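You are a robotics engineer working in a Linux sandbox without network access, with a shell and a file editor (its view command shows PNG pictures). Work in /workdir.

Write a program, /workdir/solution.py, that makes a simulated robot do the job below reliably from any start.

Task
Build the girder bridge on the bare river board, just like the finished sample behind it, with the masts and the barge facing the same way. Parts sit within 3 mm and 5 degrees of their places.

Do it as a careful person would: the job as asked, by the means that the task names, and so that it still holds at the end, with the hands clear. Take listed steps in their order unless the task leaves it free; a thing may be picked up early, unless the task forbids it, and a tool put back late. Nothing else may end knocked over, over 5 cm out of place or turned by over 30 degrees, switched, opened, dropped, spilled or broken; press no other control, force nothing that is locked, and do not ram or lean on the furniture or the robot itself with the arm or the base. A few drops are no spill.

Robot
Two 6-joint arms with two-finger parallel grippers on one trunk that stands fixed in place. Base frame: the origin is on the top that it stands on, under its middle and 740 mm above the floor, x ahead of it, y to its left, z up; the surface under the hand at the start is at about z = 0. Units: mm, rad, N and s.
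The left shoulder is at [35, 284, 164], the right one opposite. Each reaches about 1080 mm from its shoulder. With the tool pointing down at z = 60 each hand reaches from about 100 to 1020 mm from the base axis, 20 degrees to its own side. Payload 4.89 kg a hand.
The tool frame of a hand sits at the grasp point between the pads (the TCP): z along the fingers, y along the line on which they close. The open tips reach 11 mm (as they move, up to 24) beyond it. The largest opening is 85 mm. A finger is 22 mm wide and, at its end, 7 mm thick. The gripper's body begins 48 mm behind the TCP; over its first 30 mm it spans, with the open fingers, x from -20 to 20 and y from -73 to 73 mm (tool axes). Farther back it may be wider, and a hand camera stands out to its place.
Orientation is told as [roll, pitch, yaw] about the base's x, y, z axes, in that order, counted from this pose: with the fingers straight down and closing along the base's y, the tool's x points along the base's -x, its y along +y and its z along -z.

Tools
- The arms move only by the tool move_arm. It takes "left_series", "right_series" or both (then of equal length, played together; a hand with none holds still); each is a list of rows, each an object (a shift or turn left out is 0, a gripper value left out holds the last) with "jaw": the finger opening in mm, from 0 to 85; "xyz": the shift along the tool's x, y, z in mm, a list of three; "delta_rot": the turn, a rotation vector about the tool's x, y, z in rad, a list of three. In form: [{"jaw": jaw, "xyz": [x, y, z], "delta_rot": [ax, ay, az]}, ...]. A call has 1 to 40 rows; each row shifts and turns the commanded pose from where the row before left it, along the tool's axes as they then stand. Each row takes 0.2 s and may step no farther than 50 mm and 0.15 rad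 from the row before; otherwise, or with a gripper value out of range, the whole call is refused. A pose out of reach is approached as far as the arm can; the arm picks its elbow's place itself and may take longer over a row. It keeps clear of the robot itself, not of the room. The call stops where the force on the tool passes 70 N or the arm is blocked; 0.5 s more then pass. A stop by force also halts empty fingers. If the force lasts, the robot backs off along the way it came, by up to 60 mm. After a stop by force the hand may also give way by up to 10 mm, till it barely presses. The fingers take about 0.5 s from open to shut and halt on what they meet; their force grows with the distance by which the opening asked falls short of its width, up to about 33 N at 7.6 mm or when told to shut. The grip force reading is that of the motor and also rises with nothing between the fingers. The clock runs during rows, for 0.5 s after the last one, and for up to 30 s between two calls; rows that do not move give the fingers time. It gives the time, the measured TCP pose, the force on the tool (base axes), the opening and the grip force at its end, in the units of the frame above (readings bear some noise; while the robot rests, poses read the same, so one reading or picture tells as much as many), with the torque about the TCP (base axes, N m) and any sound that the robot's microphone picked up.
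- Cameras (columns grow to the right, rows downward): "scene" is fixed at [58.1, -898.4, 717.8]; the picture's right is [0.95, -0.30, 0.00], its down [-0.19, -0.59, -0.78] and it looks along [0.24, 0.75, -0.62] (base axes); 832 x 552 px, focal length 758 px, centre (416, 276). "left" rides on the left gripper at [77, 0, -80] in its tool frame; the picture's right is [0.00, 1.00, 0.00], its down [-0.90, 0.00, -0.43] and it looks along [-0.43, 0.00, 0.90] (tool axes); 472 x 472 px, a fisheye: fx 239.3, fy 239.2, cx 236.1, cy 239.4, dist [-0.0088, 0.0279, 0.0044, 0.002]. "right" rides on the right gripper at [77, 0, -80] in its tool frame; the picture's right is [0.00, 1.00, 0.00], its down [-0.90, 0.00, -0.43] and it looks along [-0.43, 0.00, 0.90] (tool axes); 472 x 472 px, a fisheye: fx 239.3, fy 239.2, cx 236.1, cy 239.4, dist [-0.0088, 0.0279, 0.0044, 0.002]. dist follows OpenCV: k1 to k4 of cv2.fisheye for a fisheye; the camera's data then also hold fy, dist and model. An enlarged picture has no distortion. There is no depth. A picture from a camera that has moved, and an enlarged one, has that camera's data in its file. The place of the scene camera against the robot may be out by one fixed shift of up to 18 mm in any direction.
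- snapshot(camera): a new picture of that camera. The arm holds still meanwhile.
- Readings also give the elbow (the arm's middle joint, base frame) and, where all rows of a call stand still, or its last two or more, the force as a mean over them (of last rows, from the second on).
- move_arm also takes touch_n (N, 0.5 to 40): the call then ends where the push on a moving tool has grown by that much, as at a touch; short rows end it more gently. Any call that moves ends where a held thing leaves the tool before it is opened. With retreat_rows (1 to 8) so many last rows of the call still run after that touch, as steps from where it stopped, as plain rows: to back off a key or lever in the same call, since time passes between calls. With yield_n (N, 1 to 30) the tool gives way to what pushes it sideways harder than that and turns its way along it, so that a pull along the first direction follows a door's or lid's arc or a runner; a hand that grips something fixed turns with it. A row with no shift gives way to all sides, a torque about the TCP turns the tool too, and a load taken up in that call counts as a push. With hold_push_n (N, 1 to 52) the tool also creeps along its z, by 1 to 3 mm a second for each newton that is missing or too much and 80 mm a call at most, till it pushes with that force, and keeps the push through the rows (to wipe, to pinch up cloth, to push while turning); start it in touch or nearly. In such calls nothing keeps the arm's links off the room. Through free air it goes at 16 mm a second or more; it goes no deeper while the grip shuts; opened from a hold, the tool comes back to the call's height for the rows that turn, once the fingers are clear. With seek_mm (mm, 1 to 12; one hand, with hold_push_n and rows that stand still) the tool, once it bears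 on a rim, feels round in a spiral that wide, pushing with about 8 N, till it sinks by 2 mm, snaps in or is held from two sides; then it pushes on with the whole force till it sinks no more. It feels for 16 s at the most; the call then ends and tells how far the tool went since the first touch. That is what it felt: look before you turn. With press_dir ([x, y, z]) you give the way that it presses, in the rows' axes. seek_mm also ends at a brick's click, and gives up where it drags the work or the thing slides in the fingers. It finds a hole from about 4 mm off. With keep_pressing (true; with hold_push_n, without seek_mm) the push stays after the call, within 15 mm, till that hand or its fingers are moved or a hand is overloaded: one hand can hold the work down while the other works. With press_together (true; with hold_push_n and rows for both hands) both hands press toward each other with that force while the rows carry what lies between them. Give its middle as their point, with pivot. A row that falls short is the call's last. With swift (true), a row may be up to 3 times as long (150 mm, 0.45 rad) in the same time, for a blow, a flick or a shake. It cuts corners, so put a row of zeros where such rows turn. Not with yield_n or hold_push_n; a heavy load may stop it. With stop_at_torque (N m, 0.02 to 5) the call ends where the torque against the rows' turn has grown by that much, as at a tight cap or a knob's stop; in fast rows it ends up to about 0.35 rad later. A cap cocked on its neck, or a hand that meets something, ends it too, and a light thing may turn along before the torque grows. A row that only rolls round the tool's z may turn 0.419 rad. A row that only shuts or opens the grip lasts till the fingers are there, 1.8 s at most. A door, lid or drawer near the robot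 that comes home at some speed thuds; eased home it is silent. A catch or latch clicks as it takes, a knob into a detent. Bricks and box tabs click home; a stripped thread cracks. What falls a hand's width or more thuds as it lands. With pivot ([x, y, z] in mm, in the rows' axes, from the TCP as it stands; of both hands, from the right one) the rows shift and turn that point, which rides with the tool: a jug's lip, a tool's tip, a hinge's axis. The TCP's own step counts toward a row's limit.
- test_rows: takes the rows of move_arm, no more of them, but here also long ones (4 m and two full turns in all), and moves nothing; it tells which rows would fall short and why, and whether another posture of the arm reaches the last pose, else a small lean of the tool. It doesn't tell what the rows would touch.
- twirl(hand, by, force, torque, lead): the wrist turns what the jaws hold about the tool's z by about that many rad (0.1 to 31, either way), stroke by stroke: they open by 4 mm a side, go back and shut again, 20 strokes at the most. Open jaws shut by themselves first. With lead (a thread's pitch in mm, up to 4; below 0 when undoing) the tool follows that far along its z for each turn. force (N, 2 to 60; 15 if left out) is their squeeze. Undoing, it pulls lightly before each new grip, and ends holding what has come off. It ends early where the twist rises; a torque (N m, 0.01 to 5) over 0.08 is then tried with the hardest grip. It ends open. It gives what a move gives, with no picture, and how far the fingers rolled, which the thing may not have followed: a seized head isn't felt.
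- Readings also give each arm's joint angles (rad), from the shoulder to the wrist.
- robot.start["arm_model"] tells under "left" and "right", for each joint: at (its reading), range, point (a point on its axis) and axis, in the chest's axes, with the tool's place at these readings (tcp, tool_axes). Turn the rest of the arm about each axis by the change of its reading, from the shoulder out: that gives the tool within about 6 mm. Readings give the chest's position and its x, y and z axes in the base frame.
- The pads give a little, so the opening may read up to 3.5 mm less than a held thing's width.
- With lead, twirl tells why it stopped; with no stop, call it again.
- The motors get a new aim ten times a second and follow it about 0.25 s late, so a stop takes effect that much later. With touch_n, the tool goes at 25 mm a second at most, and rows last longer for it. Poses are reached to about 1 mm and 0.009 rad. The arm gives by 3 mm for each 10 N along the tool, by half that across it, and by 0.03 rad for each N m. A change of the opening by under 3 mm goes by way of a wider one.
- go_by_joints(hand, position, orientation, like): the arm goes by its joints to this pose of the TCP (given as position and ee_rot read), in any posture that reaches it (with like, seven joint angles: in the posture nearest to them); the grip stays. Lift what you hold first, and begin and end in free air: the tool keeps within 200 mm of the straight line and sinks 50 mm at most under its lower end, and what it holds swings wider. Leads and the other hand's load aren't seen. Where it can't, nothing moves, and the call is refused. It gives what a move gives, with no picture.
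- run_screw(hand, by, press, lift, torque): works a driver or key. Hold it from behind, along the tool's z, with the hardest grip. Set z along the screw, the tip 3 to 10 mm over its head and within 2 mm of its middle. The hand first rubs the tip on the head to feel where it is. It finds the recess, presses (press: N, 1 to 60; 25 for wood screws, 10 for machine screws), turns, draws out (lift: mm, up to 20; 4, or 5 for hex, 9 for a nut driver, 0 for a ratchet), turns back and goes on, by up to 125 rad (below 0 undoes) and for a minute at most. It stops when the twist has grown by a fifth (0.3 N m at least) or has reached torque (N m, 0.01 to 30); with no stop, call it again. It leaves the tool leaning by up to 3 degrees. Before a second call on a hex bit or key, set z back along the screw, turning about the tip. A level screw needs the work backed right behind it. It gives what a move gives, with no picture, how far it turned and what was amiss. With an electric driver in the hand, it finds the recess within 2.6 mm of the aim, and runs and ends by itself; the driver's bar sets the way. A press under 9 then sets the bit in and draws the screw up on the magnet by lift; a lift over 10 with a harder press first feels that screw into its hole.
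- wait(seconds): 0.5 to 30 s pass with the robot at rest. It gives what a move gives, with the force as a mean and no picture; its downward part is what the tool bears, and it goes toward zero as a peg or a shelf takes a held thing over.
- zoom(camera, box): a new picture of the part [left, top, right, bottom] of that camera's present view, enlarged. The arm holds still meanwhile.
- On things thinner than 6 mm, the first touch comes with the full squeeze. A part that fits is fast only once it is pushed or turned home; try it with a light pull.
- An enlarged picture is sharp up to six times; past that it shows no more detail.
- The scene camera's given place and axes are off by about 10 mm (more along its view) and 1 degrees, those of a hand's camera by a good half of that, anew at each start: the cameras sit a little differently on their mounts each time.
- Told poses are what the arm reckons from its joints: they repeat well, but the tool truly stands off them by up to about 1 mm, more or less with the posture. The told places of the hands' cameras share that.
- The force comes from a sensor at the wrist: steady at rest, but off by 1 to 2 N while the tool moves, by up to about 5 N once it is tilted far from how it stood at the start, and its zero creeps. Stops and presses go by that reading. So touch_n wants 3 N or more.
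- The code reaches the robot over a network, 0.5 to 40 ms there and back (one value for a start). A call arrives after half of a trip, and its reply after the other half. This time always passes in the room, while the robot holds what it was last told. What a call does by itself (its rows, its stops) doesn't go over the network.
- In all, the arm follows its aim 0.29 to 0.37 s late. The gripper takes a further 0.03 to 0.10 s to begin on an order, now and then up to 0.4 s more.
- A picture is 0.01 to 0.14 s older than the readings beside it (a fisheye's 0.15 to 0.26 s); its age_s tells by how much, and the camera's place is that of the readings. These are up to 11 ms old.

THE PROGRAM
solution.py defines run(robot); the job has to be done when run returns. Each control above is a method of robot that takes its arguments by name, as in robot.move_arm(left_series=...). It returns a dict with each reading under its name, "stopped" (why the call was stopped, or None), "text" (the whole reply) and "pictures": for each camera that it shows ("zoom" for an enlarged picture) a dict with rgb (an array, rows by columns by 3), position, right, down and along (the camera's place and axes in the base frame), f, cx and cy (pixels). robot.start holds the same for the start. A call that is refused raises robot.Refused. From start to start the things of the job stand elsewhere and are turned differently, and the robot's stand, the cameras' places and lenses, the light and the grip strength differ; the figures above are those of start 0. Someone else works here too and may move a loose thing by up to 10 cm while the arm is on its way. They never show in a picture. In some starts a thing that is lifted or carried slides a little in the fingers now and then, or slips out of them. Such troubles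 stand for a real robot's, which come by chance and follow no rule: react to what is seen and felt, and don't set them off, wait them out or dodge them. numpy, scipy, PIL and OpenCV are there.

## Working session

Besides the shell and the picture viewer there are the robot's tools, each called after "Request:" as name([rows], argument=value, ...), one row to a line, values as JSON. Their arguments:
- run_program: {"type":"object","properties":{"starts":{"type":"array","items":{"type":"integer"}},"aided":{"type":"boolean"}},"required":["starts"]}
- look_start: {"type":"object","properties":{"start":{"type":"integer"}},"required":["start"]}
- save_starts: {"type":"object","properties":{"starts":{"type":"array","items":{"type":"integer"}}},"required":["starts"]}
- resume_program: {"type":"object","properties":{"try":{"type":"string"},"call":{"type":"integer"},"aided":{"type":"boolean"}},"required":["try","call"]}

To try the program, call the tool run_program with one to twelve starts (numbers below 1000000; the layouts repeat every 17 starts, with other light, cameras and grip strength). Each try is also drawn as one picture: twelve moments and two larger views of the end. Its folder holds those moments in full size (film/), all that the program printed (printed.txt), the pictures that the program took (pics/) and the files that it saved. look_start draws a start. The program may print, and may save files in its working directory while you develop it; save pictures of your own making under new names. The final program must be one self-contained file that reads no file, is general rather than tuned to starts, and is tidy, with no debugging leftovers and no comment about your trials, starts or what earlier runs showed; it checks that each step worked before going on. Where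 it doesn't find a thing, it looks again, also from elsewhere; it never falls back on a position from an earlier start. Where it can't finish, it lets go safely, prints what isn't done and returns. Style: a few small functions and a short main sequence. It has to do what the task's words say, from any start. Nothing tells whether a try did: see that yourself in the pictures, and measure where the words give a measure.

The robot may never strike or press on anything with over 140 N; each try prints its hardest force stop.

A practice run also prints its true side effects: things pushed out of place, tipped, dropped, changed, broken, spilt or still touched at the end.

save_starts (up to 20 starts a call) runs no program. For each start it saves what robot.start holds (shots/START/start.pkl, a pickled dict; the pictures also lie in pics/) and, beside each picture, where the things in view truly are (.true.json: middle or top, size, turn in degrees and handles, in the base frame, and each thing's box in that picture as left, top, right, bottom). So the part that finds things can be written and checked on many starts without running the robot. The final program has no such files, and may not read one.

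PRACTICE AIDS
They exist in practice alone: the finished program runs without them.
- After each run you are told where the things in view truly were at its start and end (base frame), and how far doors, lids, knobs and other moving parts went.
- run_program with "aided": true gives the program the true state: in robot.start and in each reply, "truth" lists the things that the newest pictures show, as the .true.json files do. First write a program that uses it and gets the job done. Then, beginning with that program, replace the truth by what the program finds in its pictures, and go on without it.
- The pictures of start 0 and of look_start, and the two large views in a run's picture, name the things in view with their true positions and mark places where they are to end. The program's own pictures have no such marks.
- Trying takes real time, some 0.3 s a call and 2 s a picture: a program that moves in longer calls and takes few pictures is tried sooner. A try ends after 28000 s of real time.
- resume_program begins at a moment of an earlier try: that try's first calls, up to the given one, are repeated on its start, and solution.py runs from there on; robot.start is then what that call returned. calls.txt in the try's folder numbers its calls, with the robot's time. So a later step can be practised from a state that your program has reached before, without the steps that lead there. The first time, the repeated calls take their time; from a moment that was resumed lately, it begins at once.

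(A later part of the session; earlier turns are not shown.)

```bash
cd /workdir; cat src/p6_survey.py src/p7_grips.py
```

```text
# ---------------------------------------------------------------- getting to know the table

ALL_ROUND = [(330, yaw, pitch) for yaw, pitch in
             ((0, 0.43), (0, -0.2), (1.2, -0.1), (2.3, -0.1), (-1.2, -0.1), (-2.3, -0.1), (3, 0.1),
              (0.6, 0.1), (-0.6, 0.1), (0, 0.8))]


def around(point, half):
    return point + box(both(half), both(half), (0, 1), "")[0]


def corners(part, margin=8):
    shape = part.kind.shape
    return apply(part.T, box(*np.transpose([shape.low - margin, shape.high + margin]), "")[0])


def standing(part):
    return tilt_of(part.T) < 0.02 and part.T[2, 3] < 2


def find_board(bench, turn):
    views = []
    for hand in bench.hands:
        for y in hand.outward * np.array([600, 200]):
            views += bench.views(hand, [pose(400, y, 400, turn, 0.3) @ DOWN], around((350, y, 0), 330), 1)
    for poses in guesses(BOARD, pose(), views, bench.bodies(bench.board), (400, 0), (300, 900)):
        return poses[0][1]
    raise Trouble("the river board is not found")


def tune_camera(bench, hand):
    """Calibrate a hand's camera on the board, and tell the board's two ends apart."""
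    board, views = bench.board, []
    for along, *stance in ((-110, 220, 0, 0), (110, 220, 0, 0), (90, 260, 1.3, 0), (-90, 260, 1.3, 0),
                           (0, 330, 0, 0.4), (-90, 260, -1.3, 0), (90, 260, -1.3, 0), (110, 320, -0.6, -0.25),
                           (-110, 320, -0.6, -0.25), (-110, 320, 0.6, -0.25), (110, 320, 0.6, -0.25)):
        aim = apply(board.T, (along, 0, 0))
        views += bench.views(hand, [hand.facing(aim, *stance)], around(aim, 120), 1)
    if len(views) < 3:
        raise Trouble(f"the {hand.side} camera does not get to see the board")
    for _ in range(2):
        board.T = calibrate(hand, board.T, views)
        found = best_of(fit(BOARD.shape, board.T @ pose(yaw=yaw), views, [], leeway(BOARD.shape, 1))
                        for yaw in (0, np.pi))
        board.T = found.T
    note("tuned", hand.side, len(views), show(board.T), found.match)
    if found.match < GOOD_MATCH:
        raise Trouble(f"the {hand.side} camera does not make out the board")


def read_sample(bench, turn):
    """Find the sample, and turn the places of the masts and the barge as it shows them."""
    behind, sample, views = bench.board.T[:3, 3] + (330, 0, 60), bench.sample, []
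    for aim in behind + np.outer(both(100), (0, 1, 0)):
        views += bench.views_round(aim, 170, [(420, turn, -0.2), (420, turn, -0.45)], 1)
    sample.T = find(SAMPLE, views, bench.bodies(sample), behind, 150)
    if sample.T is None:
        raise Trouble("the finished sample is not found")
    bench.back = corners(sample, 0)[:, 0].max() - 5
    bench.trimmings = []
    for place in bench.places:
        if place.kind in (BARGE, MAST):
            shape, shown = place.kind.shape, sample.T @ ON_PLINTH @ place.seat
            stances = [(280, turn + yaw, -0.3) for yaw in (-0.4, 0.4, 0)]
            views = bench.views_round(apply(shown, shape.middle), 70, stances, 2)
            yaws = np.arange(0, 2 * np.pi, np.pi if place.kind is BARGE else np.pi / 2)
            fits = [fit(shape, shown @ pose(yaw=yaw), views, bench.bodies(), leeway(shape, 1)) for yaw in yaws]
            note("sample", place.kind.name, np.array([(f.match, f.evidence) for f in fits]).T.ravel())
            best = np.argmax([found.evidence * (1 if yaw else 1.3) for found, yaw in zip(fits, yaws)])
            if fits[best].match < GOOD_MATCH:
                raise Trouble(f"the sample's {place.kind.name} is not made out")
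            place.seat = place.seat @ pose(yaw=yaws[best])
            bench.trimmings.append(Part(place.kind, fits[best].T))


def remeasure(bench, part, views, slack):
    """Correct a part's pose from views; tells whether they show it there."""
    play = leeway(part.kind.shape, slack, level=tilt_of(part.T) < 0.02)
    found = fit(part.kind.shape, part.T, views, bench.bodies(part), play)
    note("  remeasure", part.kind.name, show(found.T), found.match)
    if found.match > GOOD_MATCH:
        part.T = found.T
    return found.match > GOOD_MATCH


def measure_bridge(bench, views, reach=0):
    """Correct the poses of the board and all on it; with a reach, it is sought if it has moved."""
    parts, start = [bench.board, *bench.built], bench.board.T
    others = bench.bodies(*parts)
    bridge = assembly("bridge", [(part.kind.shape, inv(start) @ part.T) for part in parts])
    found = fit(bridge.shape, start, views, others, leeway(bridge.shape, 3))
    note("  bridge", show(found.T), found.match)
    if found.match < CLEAR_MATCH:
        options = [fit(bridge.shape, start, views, others, leeway(bridge.shape, slack)).T for slack in (3, 7, 14)]
        options += [find(bridge, views, others, start[:3, 3], reach)] if reach else []
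        found = best_of(fit(bridge.shape, T, views, others, leeway(bridge.shape, 2)) for T in options if T is not None)
        note("  bridge again", show(found.T), found.match)
    if found.match < GOOD_MATCH:
        raise Trouble("the river board is not where it was")
    for part in parts:
        part.T = found.T @ inv(start) @ part.T


def check(bench, parts, views):
    """Of the parts that the views should show, note those that are not there, or face another way, as lost."""
    for part in list(parts):
        others, shape, built = bench.bodies(part), part.kind.shape, part in bench.places
        showing = [view for view in views if view.shows(part, others)]
        if showing:
            if built and part.kind in (BARGE, MAST):
                found = turned_right(part.kind, part.T, views, others)
            else:
                found = fit(shape, part.T, showing, others, leeway(shape, 1.5))
            note("  check", part.kind.name, len(showing), found.match, dd(inv(part.T) @ found.T)[[0, 1, 2, 5]])
            if found.match < CHANCE_MATCH or gap(found.T, part.T)[0] > 4 or built and not bench.seated(part, found.T):
                bench.lose(part)


def inspect(bench):
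    """Look the bridge and its neighbours over."""
    views = []
    for along in both(95):
        views += bench.views_round(apply(bench.board.T, (along, 0, 50)), 130, ALL_ROUND[1:], 4)
    measure_bridge(bench, views, 130)
    check(bench, bench.built + bench.loose, views)


def missing(bench, kind):
    return (sum(place.kind is kind and place.T is None for place in bench.places)
            - sum(part.kind is kind for part in bench.loose))


def take_stock(bench, looker, turn):
    """Look over the whole table, with one hand or else the nearer, for the parts that are missing."""
    views = []
    spots = bench.board.T[:3, 3] + np.outer(np.arange(-450, 451, 150), (0, 1, 0))
    for spot in spots[::-int(bench.active.outward)]:
        for ahead, pitch in ((-110, 0.6), (190, 0.05)):
            aim, hand = spot + (ahead, 0, 0), looker or bench.nearest(spot)
            views += bench.views(hand, [hand.facing(aim, 500, turn, pitch)], around(aim, 200), 1)
    check(bench, bench.loose, views)
    for kind in KINDS:
        for _ in range(missing(bench, kind)):
            T = find(kind, views, bench.bodies(), bench.board.T[:3, 3] + (50, 0, 0), (350, 530))
            note("  stock", kind.name, T is not None and show(T))
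            if T is not None:
                bench.admit(kind, T)


def seek(bench, part):
    """Look for a lost part where it was last, then farther afield."""
    last, fits = np.r_[apply(part.T, part.kind.shape.middle)[:2], 0], []
    spots = sorted(bench.spots(20), key=lambda spot: np.linalg.norm(spot - last))
    while spots and not any(found.match > FAIR_MATCH for found in fits):
        aim = spots[0] + (0, 0, 20)
        views = bench.views_round(aim, 150, ALL_ROUND, 6)
        check(bench, bench.loose, views)
        fits.append(locate(part, views, bench.bodies(), aim, 170))
        spots = [spot for spot in spots if len(fits) < 7 and abs(spot - aim).max() > 160]
    if best_of(fits).match > GOOD_MATCH:
        bench.admit(part.kind, best_of(fits).T)


def gather(bench):
    """Find out where every part is that is lost or has not been seen yet."""
    while bench.lost:
        if missing(bench, bench.lost[0].kind) > 0:
            seek(bench, bench.lost[0])
        del bench.lost[0]
    for looker in (None, *bench.hands):
        if any(missing(bench, kind) > 0 for kind in KINDS):
            take_stock(bench, looker, bench.chance.uniform(-0.5, 0.5) if looker else 0)


def survey(bench):
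    """Find the board, calibrate the cameras and read the sample; after a setback, from elsewhere."""
    turn = 0.3 * (bench.setbacks % 3)
    bench.board.T = find_board(bench, turn)
    for hand in bench.hands[::-1]:
        tune_camera(bench, hand)
    read_sample(bench, turn)


# ---------------------------------------------------------------- choosing a grip

@dataclass
class Grip:
    """A way for a hand to hold a part: tool is the TCP's pose in the part's frame."""
    hand: Hand
    part: Part
    tool: np.ndarray
    width: float
    cost: float = 0.0
    spare: float = 12.0

    @property
    def opening(self):
        return round(self.width + self.spare)

    def hover(self):
        """The pose, back along the fingers, in which their tips are clear of the part."""
        nearest = apply(inv(self.tool), self.part.kind.shape.mids)[:, 2].min()
        return self.tool @ pose(z=nearest - tip_length(self.opening) - 12)

    def sweep(self):
        """Points all through the open gripper as it comes in, and on its tips once they are closed."""
        tips = box(both(11), both(self.width / 2 + 7.5), [tip_length(self.width)], "")[0]
        way = [apply(T, hull(self.opening)) for T in (self.hover, (self.hover + self.tool) / 2, self.tool)]
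        return np.vstack([*way, apply(self.tool, tips)])

    def cloud(self, T):
        """The sweep and points round the wrist, with the part at T."""
        return np.vstack([apply(T, self.sweep), self.hand.wrist(T @ self.tool)])

    def clear_of(self, other):
        """Whether the fingers, open or closed, keep off those of another grip on the part."""
        points = apply(inv(self.tool), np.vstack([other.sweep, apply(other.tool, hull(round(other.width)))]))
        return all(fingers(width).distances(points).min() > 2.5 for width in (self.opening, round(self.width)))

    def fits(self):
        """Whether the open fingers pass the part itself."""
        points = apply(inv(self.tool), self.part.kind.shape.mids)
        return min(fingers(self.opening).distances(points + (0, 0, back)).min() for back in (0, 15, 30)) > 2


def grip_of(hand):
    return Grip(hand, hand.load, inv(hand.held), hand.width + 1)


def grips(hand, part):
    """The grips from above."""
    for rank, (x, z, yaw, width) in enumerate(part.kind.grips):
        for flip, lean in itertools.product((0, np.pi), (0, 0.3, -0.3, 0.55, -0.55)):
            tips = pose(x, 0, z + 11 * abs(np.sin(lean)), yaw + flip, lean) @ DOWN
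            for spare, cost in ((12, 0), (6, 10)):
                yield Grip(hand, part, tips @ pose(z=-tip_length(width)), width, rank + 15 * abs(lean) + cost, spare)


def pinches(hand, part):
    """The grips on a part that lies anyhow, with the fingers pointing more or less down."""
    for rank, (point, axis, width) in enumerate(part.kind.pinches):
        across = (pose(yaw=np.pi / 2), pose(), pose(roll=np.pi / 2))[axis]
        for flip, turn in itertools.product((0, np.pi), np.radians(np.arange(0, 360, 10))):
            middle = pose(*point) @ across @ pose(pitch=turn) @ pose(yaw=flip)
            lean = tilt_of(part.T @ middle @ DOWN)
            if lean < 1.05:
                for aside, depth in itertools.product((0, 5, -5, 8, -8), (8, 5, 3, 2, 1, 0)):
                    cost = rank / 2 + 4 * lean + abs(aside) / 4 + (8 - depth) / 2
                    yield Grip(hand, part, middle @ pose(aside, 0, depth - tip_length(width)), width, cost)


def presses(hand, part, height):
    """The closed fingertips on top of a part, where it is not over a height."""
    shape = part.kind.shape
    points = apply(part.T, shape.filling[::6])
    for point in points:
        reach, normal, _ = shape.cast(part.T, point + (0, 0, 500), np.array([[0, 0, -1.0]]))
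        top, off_centre = point[2] + 500 - reach[0], np.linalg.norm((point - points.mean(0))[:2])
        if normal[0, 2] > 0.85 and top < points[:, 2].min() + height:
            for yaw, lean in itertools.product(np.arange(12) * np.pi / 6, (0, 0.4, -0.4, 0.7, -0.7)):
                tool = pose(*point[:2], top + 11 * abs(np.sin(lean)), yaw, lean) @ DOWN @ pose(z=-tip_length(0))
                yield Grip(hand, part, inv(part.T) @ tool, 0, off_centre / 4 + 15 * abs(lean), 0)


def clearances(bench, *skip):
    return [(Relief(bench.bodies(*skip), margin), cost) for margin, cost in ((14, 0), (8, 3), (3, 12))]


def hindrance(bench, reliefs, grip, T):
    """What speaks against holding a part at T with a grip; infinite where that cannot be done."""
    if not all(grip.hand.reaches(tool) for tool in (T @ grip.tool, pose(z=110) @ T @ grip.hover)):
        return np.inf
    cloud = grip.cloud(T)
    if cloud[:, 0].max() > bench.back:
        return np.inf
    tightness = next((cost for relief, cost in reliefs if relief.rise(cloud) < 0.3), np.inf)
    return tightness + grip.hand.reluctance(T @ grip.tool)


def cheapest(bench, options, extra_cost):
    """The grip with the least cost in all, or None."""
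    def own_cost(grip):
        return grip.cost + 2 * (grip.hand is not bench.active) + bench.whim()

    found = {}
    for cost, grip in sorted(((own_cost(grip), grip) for grip in options), key=lambda rated: rated[0]):
        if len(found) > 40 or cost > min(found, default=np.inf):
            break
        found[cost + extra_cost(replace(grip))] = grip
    found.pop(np.inf, None)
    return found[min(found)] if found else None


def direct_grip(bench, parts, goal):
    """The best grip on one of the parts with which it can also be set down at a goal, or None."""
    reliefs = {part: clearances(bench, part) for part in parts}

    def extra_cost(grip):
        part = grip.part
        return (hindrance(bench, reliefs[part], grip, part.T) + gap(goal, part.T)[0] / 500
                + min(hindrance(bench, reliefs[part], grip, goal @ pose(yaw=yaw)) for yaw in part.kind.yaws))

    return cheapest(bench, [grip for part in parts for hand in bench.hands for grip in grips(hand, part)], extra_cost)


def can_stand(grip):
    """Whether the part can be set upright on the table with this grip."""
    return tilt_of(grip.tool @ DOWN) < 1.05 and grip.sweep[:, 2].min() > 0.5


def takeovers(held):
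    """The other hand's grips from above that keep clear of the hand that holds a part."""
    for grip in sorted(grips(held.hand.other, held.part), key=lambda grip: grip.cost):
        if grip.clear_of(held) and held.clear_of(grip):
            yield grip


def any_grip(bench, part):
    """The best grip for setting a part upright elsewhere, with one hand or else with two, or None."""
    reliefs = clearances(bench, part)
    kinds, T = (grips, part.T) if standing(part) else (pinches, pose(z=-1.4) @ part.T)
    options = [grip for hand in bench.hands for grip in kinds(hand, part)]

    def picking(grip):
        cost = hindrance(bench, reliefs, grip, T)
        return cost if cost < np.inf and grip.fits() else np.inf

    def alone(grip):
        return picking(grip) + 4 * tilt_of(grip.tool @ DOWN) if can_stand(grip) else np.inf

    def passed_on(grip):
        cost = picking(grip)
        return cost + next((taken.cost / 2 for taken in takeovers(grip)), np.inf) if cost < np.inf else cost

    return cheapest(bench, options, alone) or cheapest(bench, options, passed_on)


def ways_out(bench, part):
    """The level shifts along which a part slides freely to where it has more room, the best first."""
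    others, points, ways = bench.bodies(part), apply(part.T, part.kind.shape.core), []
    crowd, floor = Relief(others, 30), min(gaps(points, others).min(), 0) - 1.2

    def crowding(shift):
        return np.mean(crowd.over(points + shift) > 3)

    for direction in np.array(ring(0, 0, 0, 1, 16)) @ pose(yaw=np.pi / 16 - yaw_of(bench.board.T))[:3, :3]:
        shifts = np.outer(np.arange(5, 81, 5), direction)
        free = gaps(np.vstack(points + shifts[:, None]), others).reshape(len(shifts), -1).min(1) > floor
        ways += [(crowding(shift) + np.linalg.norm(shift) / 400, shift) for shift in shifts[free.cumprod() > 0][3::2]]
    return [shift for cost, shift in sorted(ways, key=lambda way: way[0]) if cost < crowding(0)]


def sliding(bench, part, height):
    """A press on a part and a shift with which it can be slid into the open, or None."""
    reliefs = clearances(bench, part)
    options = [press for hand in bench.hands for press in presses(hand, part, height)]
    options = [press for press in options if hindrance(bench, reliefs, press, part.T) < np.inf]
    for shift in ways_out(bench, part)[:6] if options else []:
        way = [pose(*share * shift) @ part.T for share in (0, 0.5, 1)]
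        press = cheapest(bench, options, lambda grip: max(hindrance(bench, reliefs, grip, T) for T in way))
        if press:
            return press, shift
```

```bash
cd /workdir; cat src/p8_job.py src/p9_main.py; cat dev/build.sh dev/hooks.py dev/drops.py
```

```text
# ---------------------------------------------------------------- picking up

def look_at(bench, hand, part, tool, count=2):
    """Views of a part from either side of a pose of the tool."""
    offsets = [(0, 60), (0, -60), (50, 0), (-50, 0), (0, 0)]
    views = bench.views(hand, [tool @ pose(*offset) for offset in offsets], corners(part, 25), count)
    return views or bench.views_round(apply(part.T, part.kind.shape.middle), 100, ALL_ROUND, count)


def clasp(grip):
    """From where the hand hovers, close it on the part."""
    hand, part = grip.hand, grip.part
    tool = part.T @ grip.tool
    hand.failures.append(tool)
    hand.settle(part.T @ grip.hover)
    hand.go(tool, step=5, touch_n=8)
    hand.settle(tool)
    hand.set_jaw(0)
    note("  grip", dd(inv(tool) @ hand.T), hand.width, hand.force)
    if not -4 < hand.width - grip.width < 2.5:
        hand.set_jaw(grip.opening)
        hand.go(part.T @ grip.hover)
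        raise Trouble(f"the fingers missed the {part.kind.name}")
    hand.failures.pop()
    uncentred = untwist(inv(hand.T) @ tool) * (1, 0, 1, 0, 1, 0)
    hand.load, hand.held = part, twist(uncentred) @ inv(grip.tool)


def draw_out(bench, hand):
    """Draw the load out from under whatever hangs over it."""
    relief = Relief(bench.bodies(), 1)
    load, gripper = apply(hand.T @ hand.held, hand.load.kind.shape.mids), apply(hand.T, hull(round(hand.width)))
    if relief.rise(load) > 10:
        for shift in np.vstack([ring(0, 0, 2, distance, 16) for distance in range(5, 100, 5)]):
            if relief.rise(load + shift) < 8 and relief.rise(gripper + shift) < 0:
                note("  draw out", shift)
                return hand.go(pose(*(shift + 4 * unit(shift) * (1, 1, 0))) @ hand.T, step=5, touch_n=15)


def approach(bench, grip):
    """Make sure that a part lies as it did, and bring the hand over it."""
    hand, part = grip.hand, grip.part
    note("pick", part.kind.name, hand.side, show(part.T), "cost", grip.cost, "lean", tilt_of(part.T @ grip.tool @ DOWN))
    views = look_at(bench, hand, part, part.T @ grip.tool)
    found = turned_right(part.kind, part.T, views, bench.bodies(part), level=standing(part))
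    note("  found", show(found.T), found.match)
    if found.match > GOOD_MATCH:
        if gap(found.T, part.T)[1] > 0.25:
            bench.loose.remove(part)
            bench.admit(part.kind, found.T)
            raise Trouble(f"the {part.kind.name} faces another way than it seemed to")
        part.T = found.T
        if not bench.travel(hand, part.T @ grip.hover, jaw=grip.opening):
            raise Trouble(f"the {hand.side} hand does not get to the {part.kind.name}")
        view = hand.look(corners(part))
        if remeasure(bench, part, [view], 2) and remeasure(bench, part, [*views, view], 1):
            return
    bench.lose(part)
    raise Trouble(f"the {part.kind.name} is no longer there")


def pick(bench, grip):
    approach(bench, grip)
    clasp(grip)
    bench.loose.remove(grip.part)
    draw_out(bench, grip.hand)


def slide(bench, press, shift):
    """Press lightly on a part and slide it along; it is looked for anew afterwards."""
    hand, part = press.hand, press.part
    approach(bench, press)
    note("  slide", shift)
    hand.move(part.T @ press.tool @ pose(z=6), step=2, touch_n=4)
    hand.move(pose(*shift) @ hand.T, step=5, hold_push_n=3.5, press_dir=(-hand.T[2, :3]).tolist())
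    part.T = pose(*shift) @ part.T
    hover = part.T @ press.hover
    bench.lose(part)
    hand.go(hover, step=10)
    bench.withdraw(hand)


def measure_load(bench, hand, view):
    """Find how the load lies in the fingers; it has to fit clearly better to count as shifted or swung."""
    view, shape, others = replace(view, blocking=view.blocking[:-1]), hand.load.kind.shape, bench.bodies()
    starts = [view.tool @ pose(z=slid) @ hand.held for slid in np.arange(0, hand.clearance - 4, 6)]
    best = None
    for shift, swing, lead in ((0.03, 0.004, 0), (0.5, 0.004, 0.03), (0.5, 0.03, 0.06), (7, 0.15, 0.08)):
        play = np.array([shift, 0.4, 3, 0.005, swing, 0.005])
        rough = [fit(shape, start, [view], others, play, view.tool).T for start in starts]
        found = best_of(fit(shape, start, [view], others, play / 3, view.tool) for start in rough)
        note("  load", dd(inv(view.tool) @ found.T @ inv(hand.held)), found.match, found.evidence)
        if not best or found.match >= best.match + lead and found.evidence > best.evidence:
            best = found
    if best.match < GOOD_MATCH:
        raise Trouble(f"the {hand.load.kind.name} is not as it should be in the hand")
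    hand.held = inv(view.tool) @ best.T


# ---------------------------------------------------------------- setting down

HOVER, LAST_STRETCH = 19, 11


def carry(bench, hand, goal):
    """Bring the load to just above a goal, allowing for how it has slid on the way."""
    if not bench.travel(hand, pose(z=hand.clearance + 8) @ goal @ inv(hand.held)):
        raise Trouble(f"the {hand.side} hand does not get there with the {hand.load.kind.name}")
    measure_load(bench, hand, hand.look(corners(Part(hand.load.kind, hand.T @ hand.held), 20)))
    hand.go(pose(z=HOVER) @ goal @ inv(hand.held), step=10)


def height_over(hand, goal):
    return (hand.T @ hand.held - goal)[2, 3]


def lower(hand, goal):
    """Let the load down gently on a goal, till it meets something."""
    hand.settle(pose(z=LAST_STRETCH) @ goal @ inv(hand.held))
    note("  settled", dd(inv(goal) @ hand.T @ hand.held), hand.force)
    stopped = hand.move(pose(z=-LAST_STRETCH - 7) @ hand.T, step=1, touch_n=8)
    note("  down", dd(inv(goal) @ hand.T @ hand.held), hand.force, bool(stopped))
    if not stopped or not hand.holding:
        raise Trouble(f"the {hand.load.kind.name} has left the fingers or meets nothing")


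def release(hand):
    """Let go of the load and draw the fingers back from it."""
    grip = grip_of(hand)
    hand.set_jaw(min(grip.opening, WIDE_OPEN))
    hand.load = None
    hand.go(hand.T @ hand.held @ grip.hover, step=15)


def free_spot(bench, grip):
    """A pose on the bare table for the load, from which it can go on to one of its places, or None."""
    hand, part = grip.hand, grip.part
    here, reliefs, roomy = hand.T @ hand.held, clearances(bench)[:1], Relief(bench.bodies(), 30)
    goal = next(bench.board.T @ place.seat for place in bench.places if place.kind is part.kind and place.T is None)

    def effort(T):
        distance, angle = gap(hand.T, T @ grip.tool)
        return distance + 40 * angle + gap(T, goal)[0] / 2

    poses = [pose(*spot, yaw) for spot in bench.spots(40) for yaw in np.arange(12) * np.pi / 6
             if np.linalg.norm((spot - here[:3, 3])[:2]) > 70]
    free = (T for T in sorted(poses, key=effort) if roomy.rise(apply(T, part.kind.shape.mids)) < 1
            and hindrance(bench, reliefs, grip, T) < np.inf)
    free = list(itertools.islice(free, 200))
    return next((T for T in free[::8] if direct_grip(bench, [Part(part.kind, T)], goal)), free[0] if free else None)


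def meetings(bench, held, taken):
    """Poses of a part in the air at which two hands can both hold it, over the barest places first."""
    relief, shape = Relief(bench.bodies(), 70), held.part.kind.shape
    giving, taking = held.tool[:3, 2], taken.tool[:3, 2]
    turn = Rotation.align_vectors([(0, taken.hand.outward, 0), (0, 0, -1)],
                                  unit(np.array([giving - taking, giving + taking - taken.tool[:3, 0] / 20])))[0]
    for spot in sorted(bench.spots(70), key=lambda spot: relief.rise(spot[None]) + abs(spot[1]) / 5 + 20 * bench.whim()):
        for pitch, yaw in itertools.product((0, 0.7, -0.7), (0, 0.5, -0.5)):
            T = pose(*spot, yaw, pitch) @ twist(np.r_[0, 0, 0, turn.as_rotvec()]) @ pose(*-shape.middle)
            cloud = np.vstack([held.cloud(T), taken.cloud(T), apply(T, shape.mids)])
            T[2, 3] += relief.headroom(cloud)
            if cloud[:, 0].max() < bench.back and all(
                    grip.hand.reaches(T @ grip.hover @ pose(z=on)) for grip in (held, taken) for on in both(50)):
                yield T
                break


def hand_over(bench, giver):
    """Pass the load to the other hand, which takes it with a grip from above; gives that hand."""
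    held, taker, part = grip_of(giver), giver.other, giver.load
    for taken in itertools.islice(takeovers(held), 4):
        for T in itertools.islice(meetings(bench, held, taken), 3):
            note("  meeting", show(T), taken.cost)
            if bench.travel(giver, T @ held.tool) and bench.steer(taker, T @ taken.hover @ pose(z=-40), taken.opening):
                measure_load(bench, giver, giver.look(corners(Part(part.kind, T), 20)))
                part.T = giver.T @ giver.held
                view, others = taker.look(corners(part)), [(fingers(round(giver.width)), giver.T)]
                found = fit(part.kind.shape, part.T, [view], others, np.repeat([0.7, 0.01], 3))
                note("  offered", dd(inv(part.T) @ found.T), found.match)
                if found.match < CHANCE_MATCH:
                    raise Trouble(f"the {part.kind.name} is not offered as it should be")
                part.T = found.T
                clasp(taken)
                release(giver)
                giver.go(giver.T @ pose(z=-50))
                return taker
    raise Trouble(f"the {part.kind.name} cannot be passed to the other hand")


def set_aside(bench, hand):
    """Stand the load on a free spot of the table."""
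    if not can_stand(grip_of(hand)):
        hand = hand_over(bench, hand)
    part, goal = hand.load, free_spot(bench, grip_of(hand))
    if goal is None:
        raise Trouble(f"there is no room for the {part.kind.name}")
    note("  aside", show(goal))
    carry(bench, hand, goal)
    lower(hand, goal)
    part.T = goal
    bench.loose.append(part)
    release(hand)
    if not remeasure(bench, part, look_at(bench, hand, part, hand.T), 3):
        bench.lose(part)
        raise Trouble(f"the {part.kind.name} does not stand where it was put")


def move_aside(bench, part):
    """Stand a part on a free spot; if it is hemmed in, it is slid out, or else a neighbour goes first."""
    def distance(other):
        return part.kind.shape.distances(apply(inv(part.T) @ other.T, other.kind.shape.core)).min()

    neighbours = [other for other in sorted(bench.loose, key=distance) if distance(other) < 80]
    for height, other in itertools.product((24, 100), neighbours):
        if grip := any_grip(bench, other):
            pick(bench, grip)
            return set_aside(bench, grip.hand)
        if way := sliding(bench, other, height):
            return slide(bench, *way)
    raise Trouble(f"the fingers do not get at the {part.kind.name}")


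# ---------------------------------------------------------------- building

def measure_site(bench, place, views):
    """Measure the parts that carry a place; gives the pose that their pegs ask for."""
    measure_bridge(bench, views)
    for support in place.supports:
        remeasure(bench, support, views, 0.7)
    holes = np.array([(x, y, 0.0) for x, y in place.kind.holes])
    T = place.supports[0].T @ inv(place.supports[0].seat) @ place.seat
    misses = []
    for hole in apply(place.seat, holes):
        under = min(place.supports, key=lambda support: np.linalg.norm(support.seat[:3, 3] - hole))
        misses.append(apply(inv(T) @ under.T @ inv(under.seat), hole))
    misses = misses - holes
    return T @ pose(*misses.mean(0), np.cross(holes, misses)[:, 2].sum() / ((holes ** 2).sum() + 1))


def best_turn(bench, grip, goal):
    """Of the turns that leave a part as it is, the one with which it is best set down at a goal."""
    reliefs = clearances(bench, grip.part)
    return min((pose(yaw=yaw) for yaw in grip.part.kind.yaws), key=lambda turn: hindrance(
        bench, reliefs, grip, goal @ turn) + gap(grip.part.T, goal @ turn)[1] / 2)


def check_way(bench, hand, start, end):
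    """Make sure that the loose parts between two poses stand where they were."""
    count = int(gap(start, end)[0] / 280) + 1
    views = []
    for share in (np.arange(count) + 0.5) / count:
        aim = (start + share * (end - start))[:3, 3] * (1, 1, 0)
        vantages = [hand.facing(aim, 450, yaw_of(hand.T @ DOWN) * turned, 0.3) for turned in (1, 0)]
        views += bench.views(hand, vantages, around(aim, 190), 1)
    check(bench, bench.loose, views)
    if bench.lost:
        raise Trouble(f"a {bench.lost[0].kind.name} has been moved")


def put(bench, hand, place, turn, views):
    """Bring the load over its pegs and down onto them."""
    goal = measure_site(bench, place, views)
    carry(bench, hand, goal @ turn)
    for _ in range(3):
        view = hand.look(corners(Part(place.kind, goal), 15))
        measure_load(bench, hand, view)
        goal = measure_site(bench, place, [*views, view])
        lower(hand, goal @ turn)
        if height_over(hand, goal) > 2:
            hand.feel_in()
            note("  felt", dd(inv(goal @ turn) @ hand.T @ hand.held), hand.force)
        if height_over(hand, goal) < 2:
            place.T = goal
            return release(hand)
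        hand.go(pose(z=HOVER - height_over(hand, goal)) @ hand.T, step=10)
    raise Trouble(f"the {place.kind.name} does not go onto its pegs")


def build(bench, place):
    """Fill a place, or else bring a part for it to where it can be taken."""
    goal, parts = bench.board.T @ place.seat, [part for part in bench.loose if part.kind is place.kind]
    grip = direct_grip(bench, parts, goal)
    if grip is None:
        return move_aside(bench, parts[bench.setbacks % len(parts)])
    hand, turn = grip.hand, best_turn(bench, grip, goal)
    views = look_at(bench, hand, Part(place.kind, goal), goal @ turn @ grip.tool)
    check_way(bench, hand, goal, grip.part.T)
    pick(bench, grip)
    put(bench, hand, place, turn, views)
    seen = remeasure(bench, place, look_at(bench, hand, place, hand.T, 1), 2)
    note("  placed", dd(inv(bench.board.T @ place.seat) @ place.T))
    if not seen or not bench.seated(place, place.T):
        bench.lose(place)
        raise Trouble(f"the {place.kind.name} does not sit in its place")


# ---------------------------------------------------------------- the job

MOST_STEPS, MOST_SETBACKS = 60, 16


def lay_down(bench, hand):
    """Lower the load as it is held, over the bare table if there is room, and let go."""
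    relief, here = Relief(bench.bodies(), 20), (hand.T @ hand.held)[:3, 3]
    grounded = [pose(*(spot - here)[:2], -hand.outline(hand.T)[:, 2].min()) @ hand.T
                for spot in sorted(bench.spots(40), key=lambda spot: np.linalg.norm(spot - here))]
    with contextlib.suppress(Trouble):
        any(relief.rise(hand.outline(T)) < 1 and bench.travel(hand, pose(z=50) @ T) for T in grounded)
    hand.move(pose(z=-hand.outline(hand.T)[:, 2].min() - 5) @ hand.T, step=4, touch_n=6)
    bench.lost.append(Part(hand.load.kind, hand.T @ hand.held))
    release(hand)


def free_hands(bench):
    """Leave both hands empty, open and clear of everything."""
    for hand in bench.hands:
        hand.refresh()
    if all(hand.holding for hand in bench.hands):
        release(bench.active)
    for hand in sorted(bench.hands, key=lambda hand: hand.holding):
        if hand.holding:
            with contextlib.suppress(Trouble):
                set_aside(bench, hand)
    for hand in bench.hands:
        if hand.holding:
            lay_down(bench, hand)
        elif hand.load:
            bench.lost.append(Part(hand.load.kind, hand.T @ hand.held))
            hand.load = None
        bench.withdraw(hand)


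def advance(bench):
    """Do the next thing that can be done; tells whether nothing is left."""
    gather(bench)
    checkpoint(bench)
    strays = [part for part in bench.loose if not standing(part)]
    ready = [place for place in bench.places if place.T is None and all(
        support.T is not None for support in place.supports) and any(part.kind is place.kind for part in bench.loose)]
    if strays:
        move_aside(bench, strays[bench.setbacks % len(strays)])
    elif ready:
        build(bench, ready[0])
    else:
        inspect(bench)
    return not (strays or ready or bench.lost)


def run(robot):
    bench = Bench(robot)
    surveyed, shaken = False, False
    surveyed = bool(_RESUME)
    for _ in range(MOST_STEPS):
        try:
            if shaken:
                free_hands(bench)
            if not surveyed:
                survey(bench)
            elif shaken:
                inspect(bench)
            surveyed, shaken = True, False
            if advance(bench):
                break
        except (Trouble, robot.Refused) as trouble:
            print(f"Setback: {trouble}.")
            note("TROUBLE", trouble)
            bench.setbacks, shaken = bench.setbacks + 1, True
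            if bench.setbacks > MOST_SETBACKS:
                break
    with contextlib.suppress(Trouble, robot.Refused):
        free_hands(bench)
        for hand in bench.hands:
            bench.park(hand)
    undone = [place.kind.name for place in bench.places if place.T is None]
    print(f"Not in place: {', '.join(undone)}." if undone else "The bridge is built.")
#!/bin/bash
# build.sh [extra files] : development build
cd /workdir
cat src/p*.py dev/hooks.py "$@" > solution.py
python -c "import ast;ast.parse(open('solution.py').read())" && wc -l solution.py


# ---- dev hooks
import pickle as _pk, time as _tm, sys as _sys, base64 as _b64
np.set_printoptions(suppress=True, precision=2, linewidth=200)
_LOG, _EV, _CALLS, _CK, _T0 = [], [], [0], {}, _tm.time()
_KINDS = {k.name: k for k in (PIER, BARGE, ABUTMENT, DECK, BRACE, MAST, GIRDER, BOARD, SAMPLE)}
def note(*a):
    with open('log.txt', 'a') as f:
        print(f'[c{_CALLS[0]} v{len(_LOG)} {_tm.time() - _T0:.0f}s]', *[round(float(x), 2) if isinstance(x, (float, np.floating)) else x for x in a], file=f)
def show(T):
    return f"({T[0,3]:.1f},{T[1,3]:.1f},{T[2,3]:.1f},{np.degrees(yaw_of(T)):.1f}" + (f" up {T[2,:3].round(2)})" if T[2,2] < .999 else ")")
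def dd(T):
    return untwist(T) * [1, 1, 1, 57.3, 57.3, 57.3]
class _Proxy:
    def __init__(self, robot): self._r, self.start, self.Refused = robot, robot.start, robot.Refused
    def __getattr__(self, name):
        def call(**kw):
            _CALLS[0] += 1
            reply = getattr(self._r, name)(**kw)
            text = reply.get('text', '')
            if name == 'test_rows' and 'fall short' in text: note('  >> test', text[:400].replace('\n', ' '))
            elif name != 'test_rows' and name != 'zoom':
                if 'seek_mm' in kw: note('  >> seek', text[:500].replace('\n', ' '))
                for line in text.split('\n'):
                    if any(w in line.lower() for w in ('sound', 'thud', 'click')) or (reply.get('stopped') and reply['stopped'] in line and 'as much as was asked' not in line):
                        note('  >>', line[:260], reply.get('time_s'))
            return reply
        return call
_B = [None]
def _known():
    b = _B[0]
    return [(p.kind.name, p.T) for p in [b.board, b.sample, *b.trimmings, *b.places, *b.loose] if p.T is not None]
_look = Hand.look
def _logged_look(self, points):
    v = _look(self, points)
    who = [_sys._getframe(i).f_code.co_name for i in (1, 2)]
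    _LOG.append(dict(side=self.side, f=v.f, centre=v.centre, tool=v.tool, width=self.width, mount=self.mount.copy(), known=[(k, T) for k, T in _known()], who=who[1] if who[0] == 'views' else who[0],
                     past=[(self.load.kind.name, v.blocking[-1][1])] if self.load else []))
    _pk.dump(_LOG, open('views.pkl', 'wb'))
    return v
Hand.look = _logged_look
_init = Bench.__init__
_RESUME = None
def _bench_init(self, robot):
    robot = _Proxy(robot)
    if _RESUME:
        S = _pk.loads(_b64.b64decode(_RESUME)); now = robot._r.wait(seconds=0.5); _CALLS[0] = S['call'] + 1
        for side in S['start']['pictures']: S['start']['pictures'][side]['rgb'] = np.zeros((472, 1))
        robot.start = S['start']
    _init(self, robot); _B[0] = self
    if _RESUME:
        for h, m in zip(self.hands, S['mounts']): h.mount = m; h.read(now)
        self.board.T, self.sample.T, self.back, self.active = S['board'], S['sample'], S['back'], self.hands[S['active']]
        for p, (T, seat) in zip(self.places, S['places']): p.T, p.seat = T, seat
        self.loose = [Part(_KINDS[n], T) for n, T in S['loose']]
        self.trimmings = [Part(_KINDS[n], T) for n, T in S.get('trimmings', [])]
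Bench.__init__ = _bench_init
def checkpoint(b):
    st = {k: v for k, v in b.hands[0].robot.start.items() if k not in ('pictures', 'text', 'truth')}
    st['pictures'] = {s: {k: v for k, v in b.hands[0].robot.start['pictures'][s].items() if k != 'rgb'} for s in ('left', 'right')}
    _CK[_CALLS[0]] = _pk.dumps(dict(call=_CALLS[0], start=st, mounts=[h.mount for h in b.hands], board=b.board.T, sample=b.sample.T, back=b.back, active=b.hands.index(b.active),
        places=[(p.T, p.seat) for p in b.places], loose=[(p.kind.name, p.T) for p in b.loose], trimmings=[(p.kind.name, p.T) for p in b.trimmings]))
    _pk.dump(_CK, open('checkpoints.pkl', 'wb'))
    note('checkpoint')

# ---- dev: forced drops
import zlib as _zl
_X = dict(mode=None, left=4)
MOST_SETBACKS, _LIMIT = 8, 4200
_run = run
class _Over(BaseException): pass
def run(robot):
    _X['rng'] = rng = np.random.default_rng(_zl.crc32(robot.start['pictures']['left']['rgb'].tobytes()))
    _X['mode'] = _MODES[int(rng.integers(len(_MODES)))]
    _X['kinds'] = [_KINDS[n] for n in [*rng.choice(['girder', 'girder', 'barge', 'brace', 'deck', 'pier', 'abutment'], 5, replace=False), 'brace', 'mast', 'mast']]
    note('MODE', _X['mode'], [k.name for k in _X['kinds']]); print('MODE', _X['mode'])
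    try: _run(robot)
    except _Over: print('dev time limit')
_move = Hand.move
def _dropping_move(self, *poses, jaw=None, step=45, **options):
    if _tm.time() - _T0 > _LIMIT: raise _Over()
    rng, names = _X['rng'], [_sys._getframe(i).f_code.co_name for i in range(1, 6)]
    if _X['mode'] == 'drop' and self.load and step == 16 and names[-2:] == ['carry', 'put'] and _X['left'] and rng.random() < {'pier': .1, 'abutment': .1, 'deck': .2, 'barge': .2, 'girder': .25}.get(self.load.kind.name, .45):
        _X['left'] -= 1
        rows = self.rows(poses, step); n = max(int(len(rows) - rng.uniform(1, 17)), 2)
        rows = rows[:n + 3] + [{"xyz": [0, 0, 0]}] * 2; rows[n] = {**rows[n], 'jaw': min(self.width + 16, 85.)}
        for first in range(0, len(rows), 40):
            self.read(self.robot.move_arm(**{self.side + "_series": rows[first:first + 40]}))
        note('FORCED DROP', self.load.kind.name, show(self.T @ self.held))
        self.set_jaw(0); _B[0].setbacks -= 1
        return 'forced drop'
    return _move(self, *poses, jaw=jaw, step=step, **options)
Hand.move = _dropping_move
_advance = advance
def advance(bench):
    if _X['mode'] != 'tip': return _advance(bench)
    gather(bench)
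    if any(not standing(p) for p in bench.loose): return _advance(bench)
    checkpoint(bench)
    if not _X['kinds']: return True
    rng, kind = _X['rng'], _X['kinds'].pop()
    parts = [p for p in bench.loose if p.kind is kind]
    grip = parts and any_grip(bench, parts[rng.integers(len(parts))])
    if not grip: return False
    pick(bench, grip); hand = grip.hand
    relief = Relief(bench.bodies(), 60); spots = [s for s in bench.spots(30) if relief.rise(s[None]) < 1]
    for _ in range(3000):
        T = pose(*spots[rng.integers(len(spots))], rng.uniform(-3.2, 3.2), rng.uniform(1.0, 1.9 if kind in (BRACE, DECK, BARGE) else 1.3)) @ pose(yaw=rng.uniform(-3.2, 3.2)) @ pose(*-kind.shape.middle) @ grip.tool
        cloud = hand.outline(T); T[2, 3] += Relief.rise(relief, cloud) + 12
        if apply(T @ hand.held, kind.shape.mids)[:, 2].min() < 75 and hand.reaches(T) and bench.travel(hand, T): break
    note('FORCED TIP', kind.name, show(hand.T @ hand.held))
    hand.set_jaw(85); hand.go(hand.T @ pose(z=-50), step=10); hand.set_jaw(0); bench.setbacks -= 1
    raise Trouble('forced tip')
```

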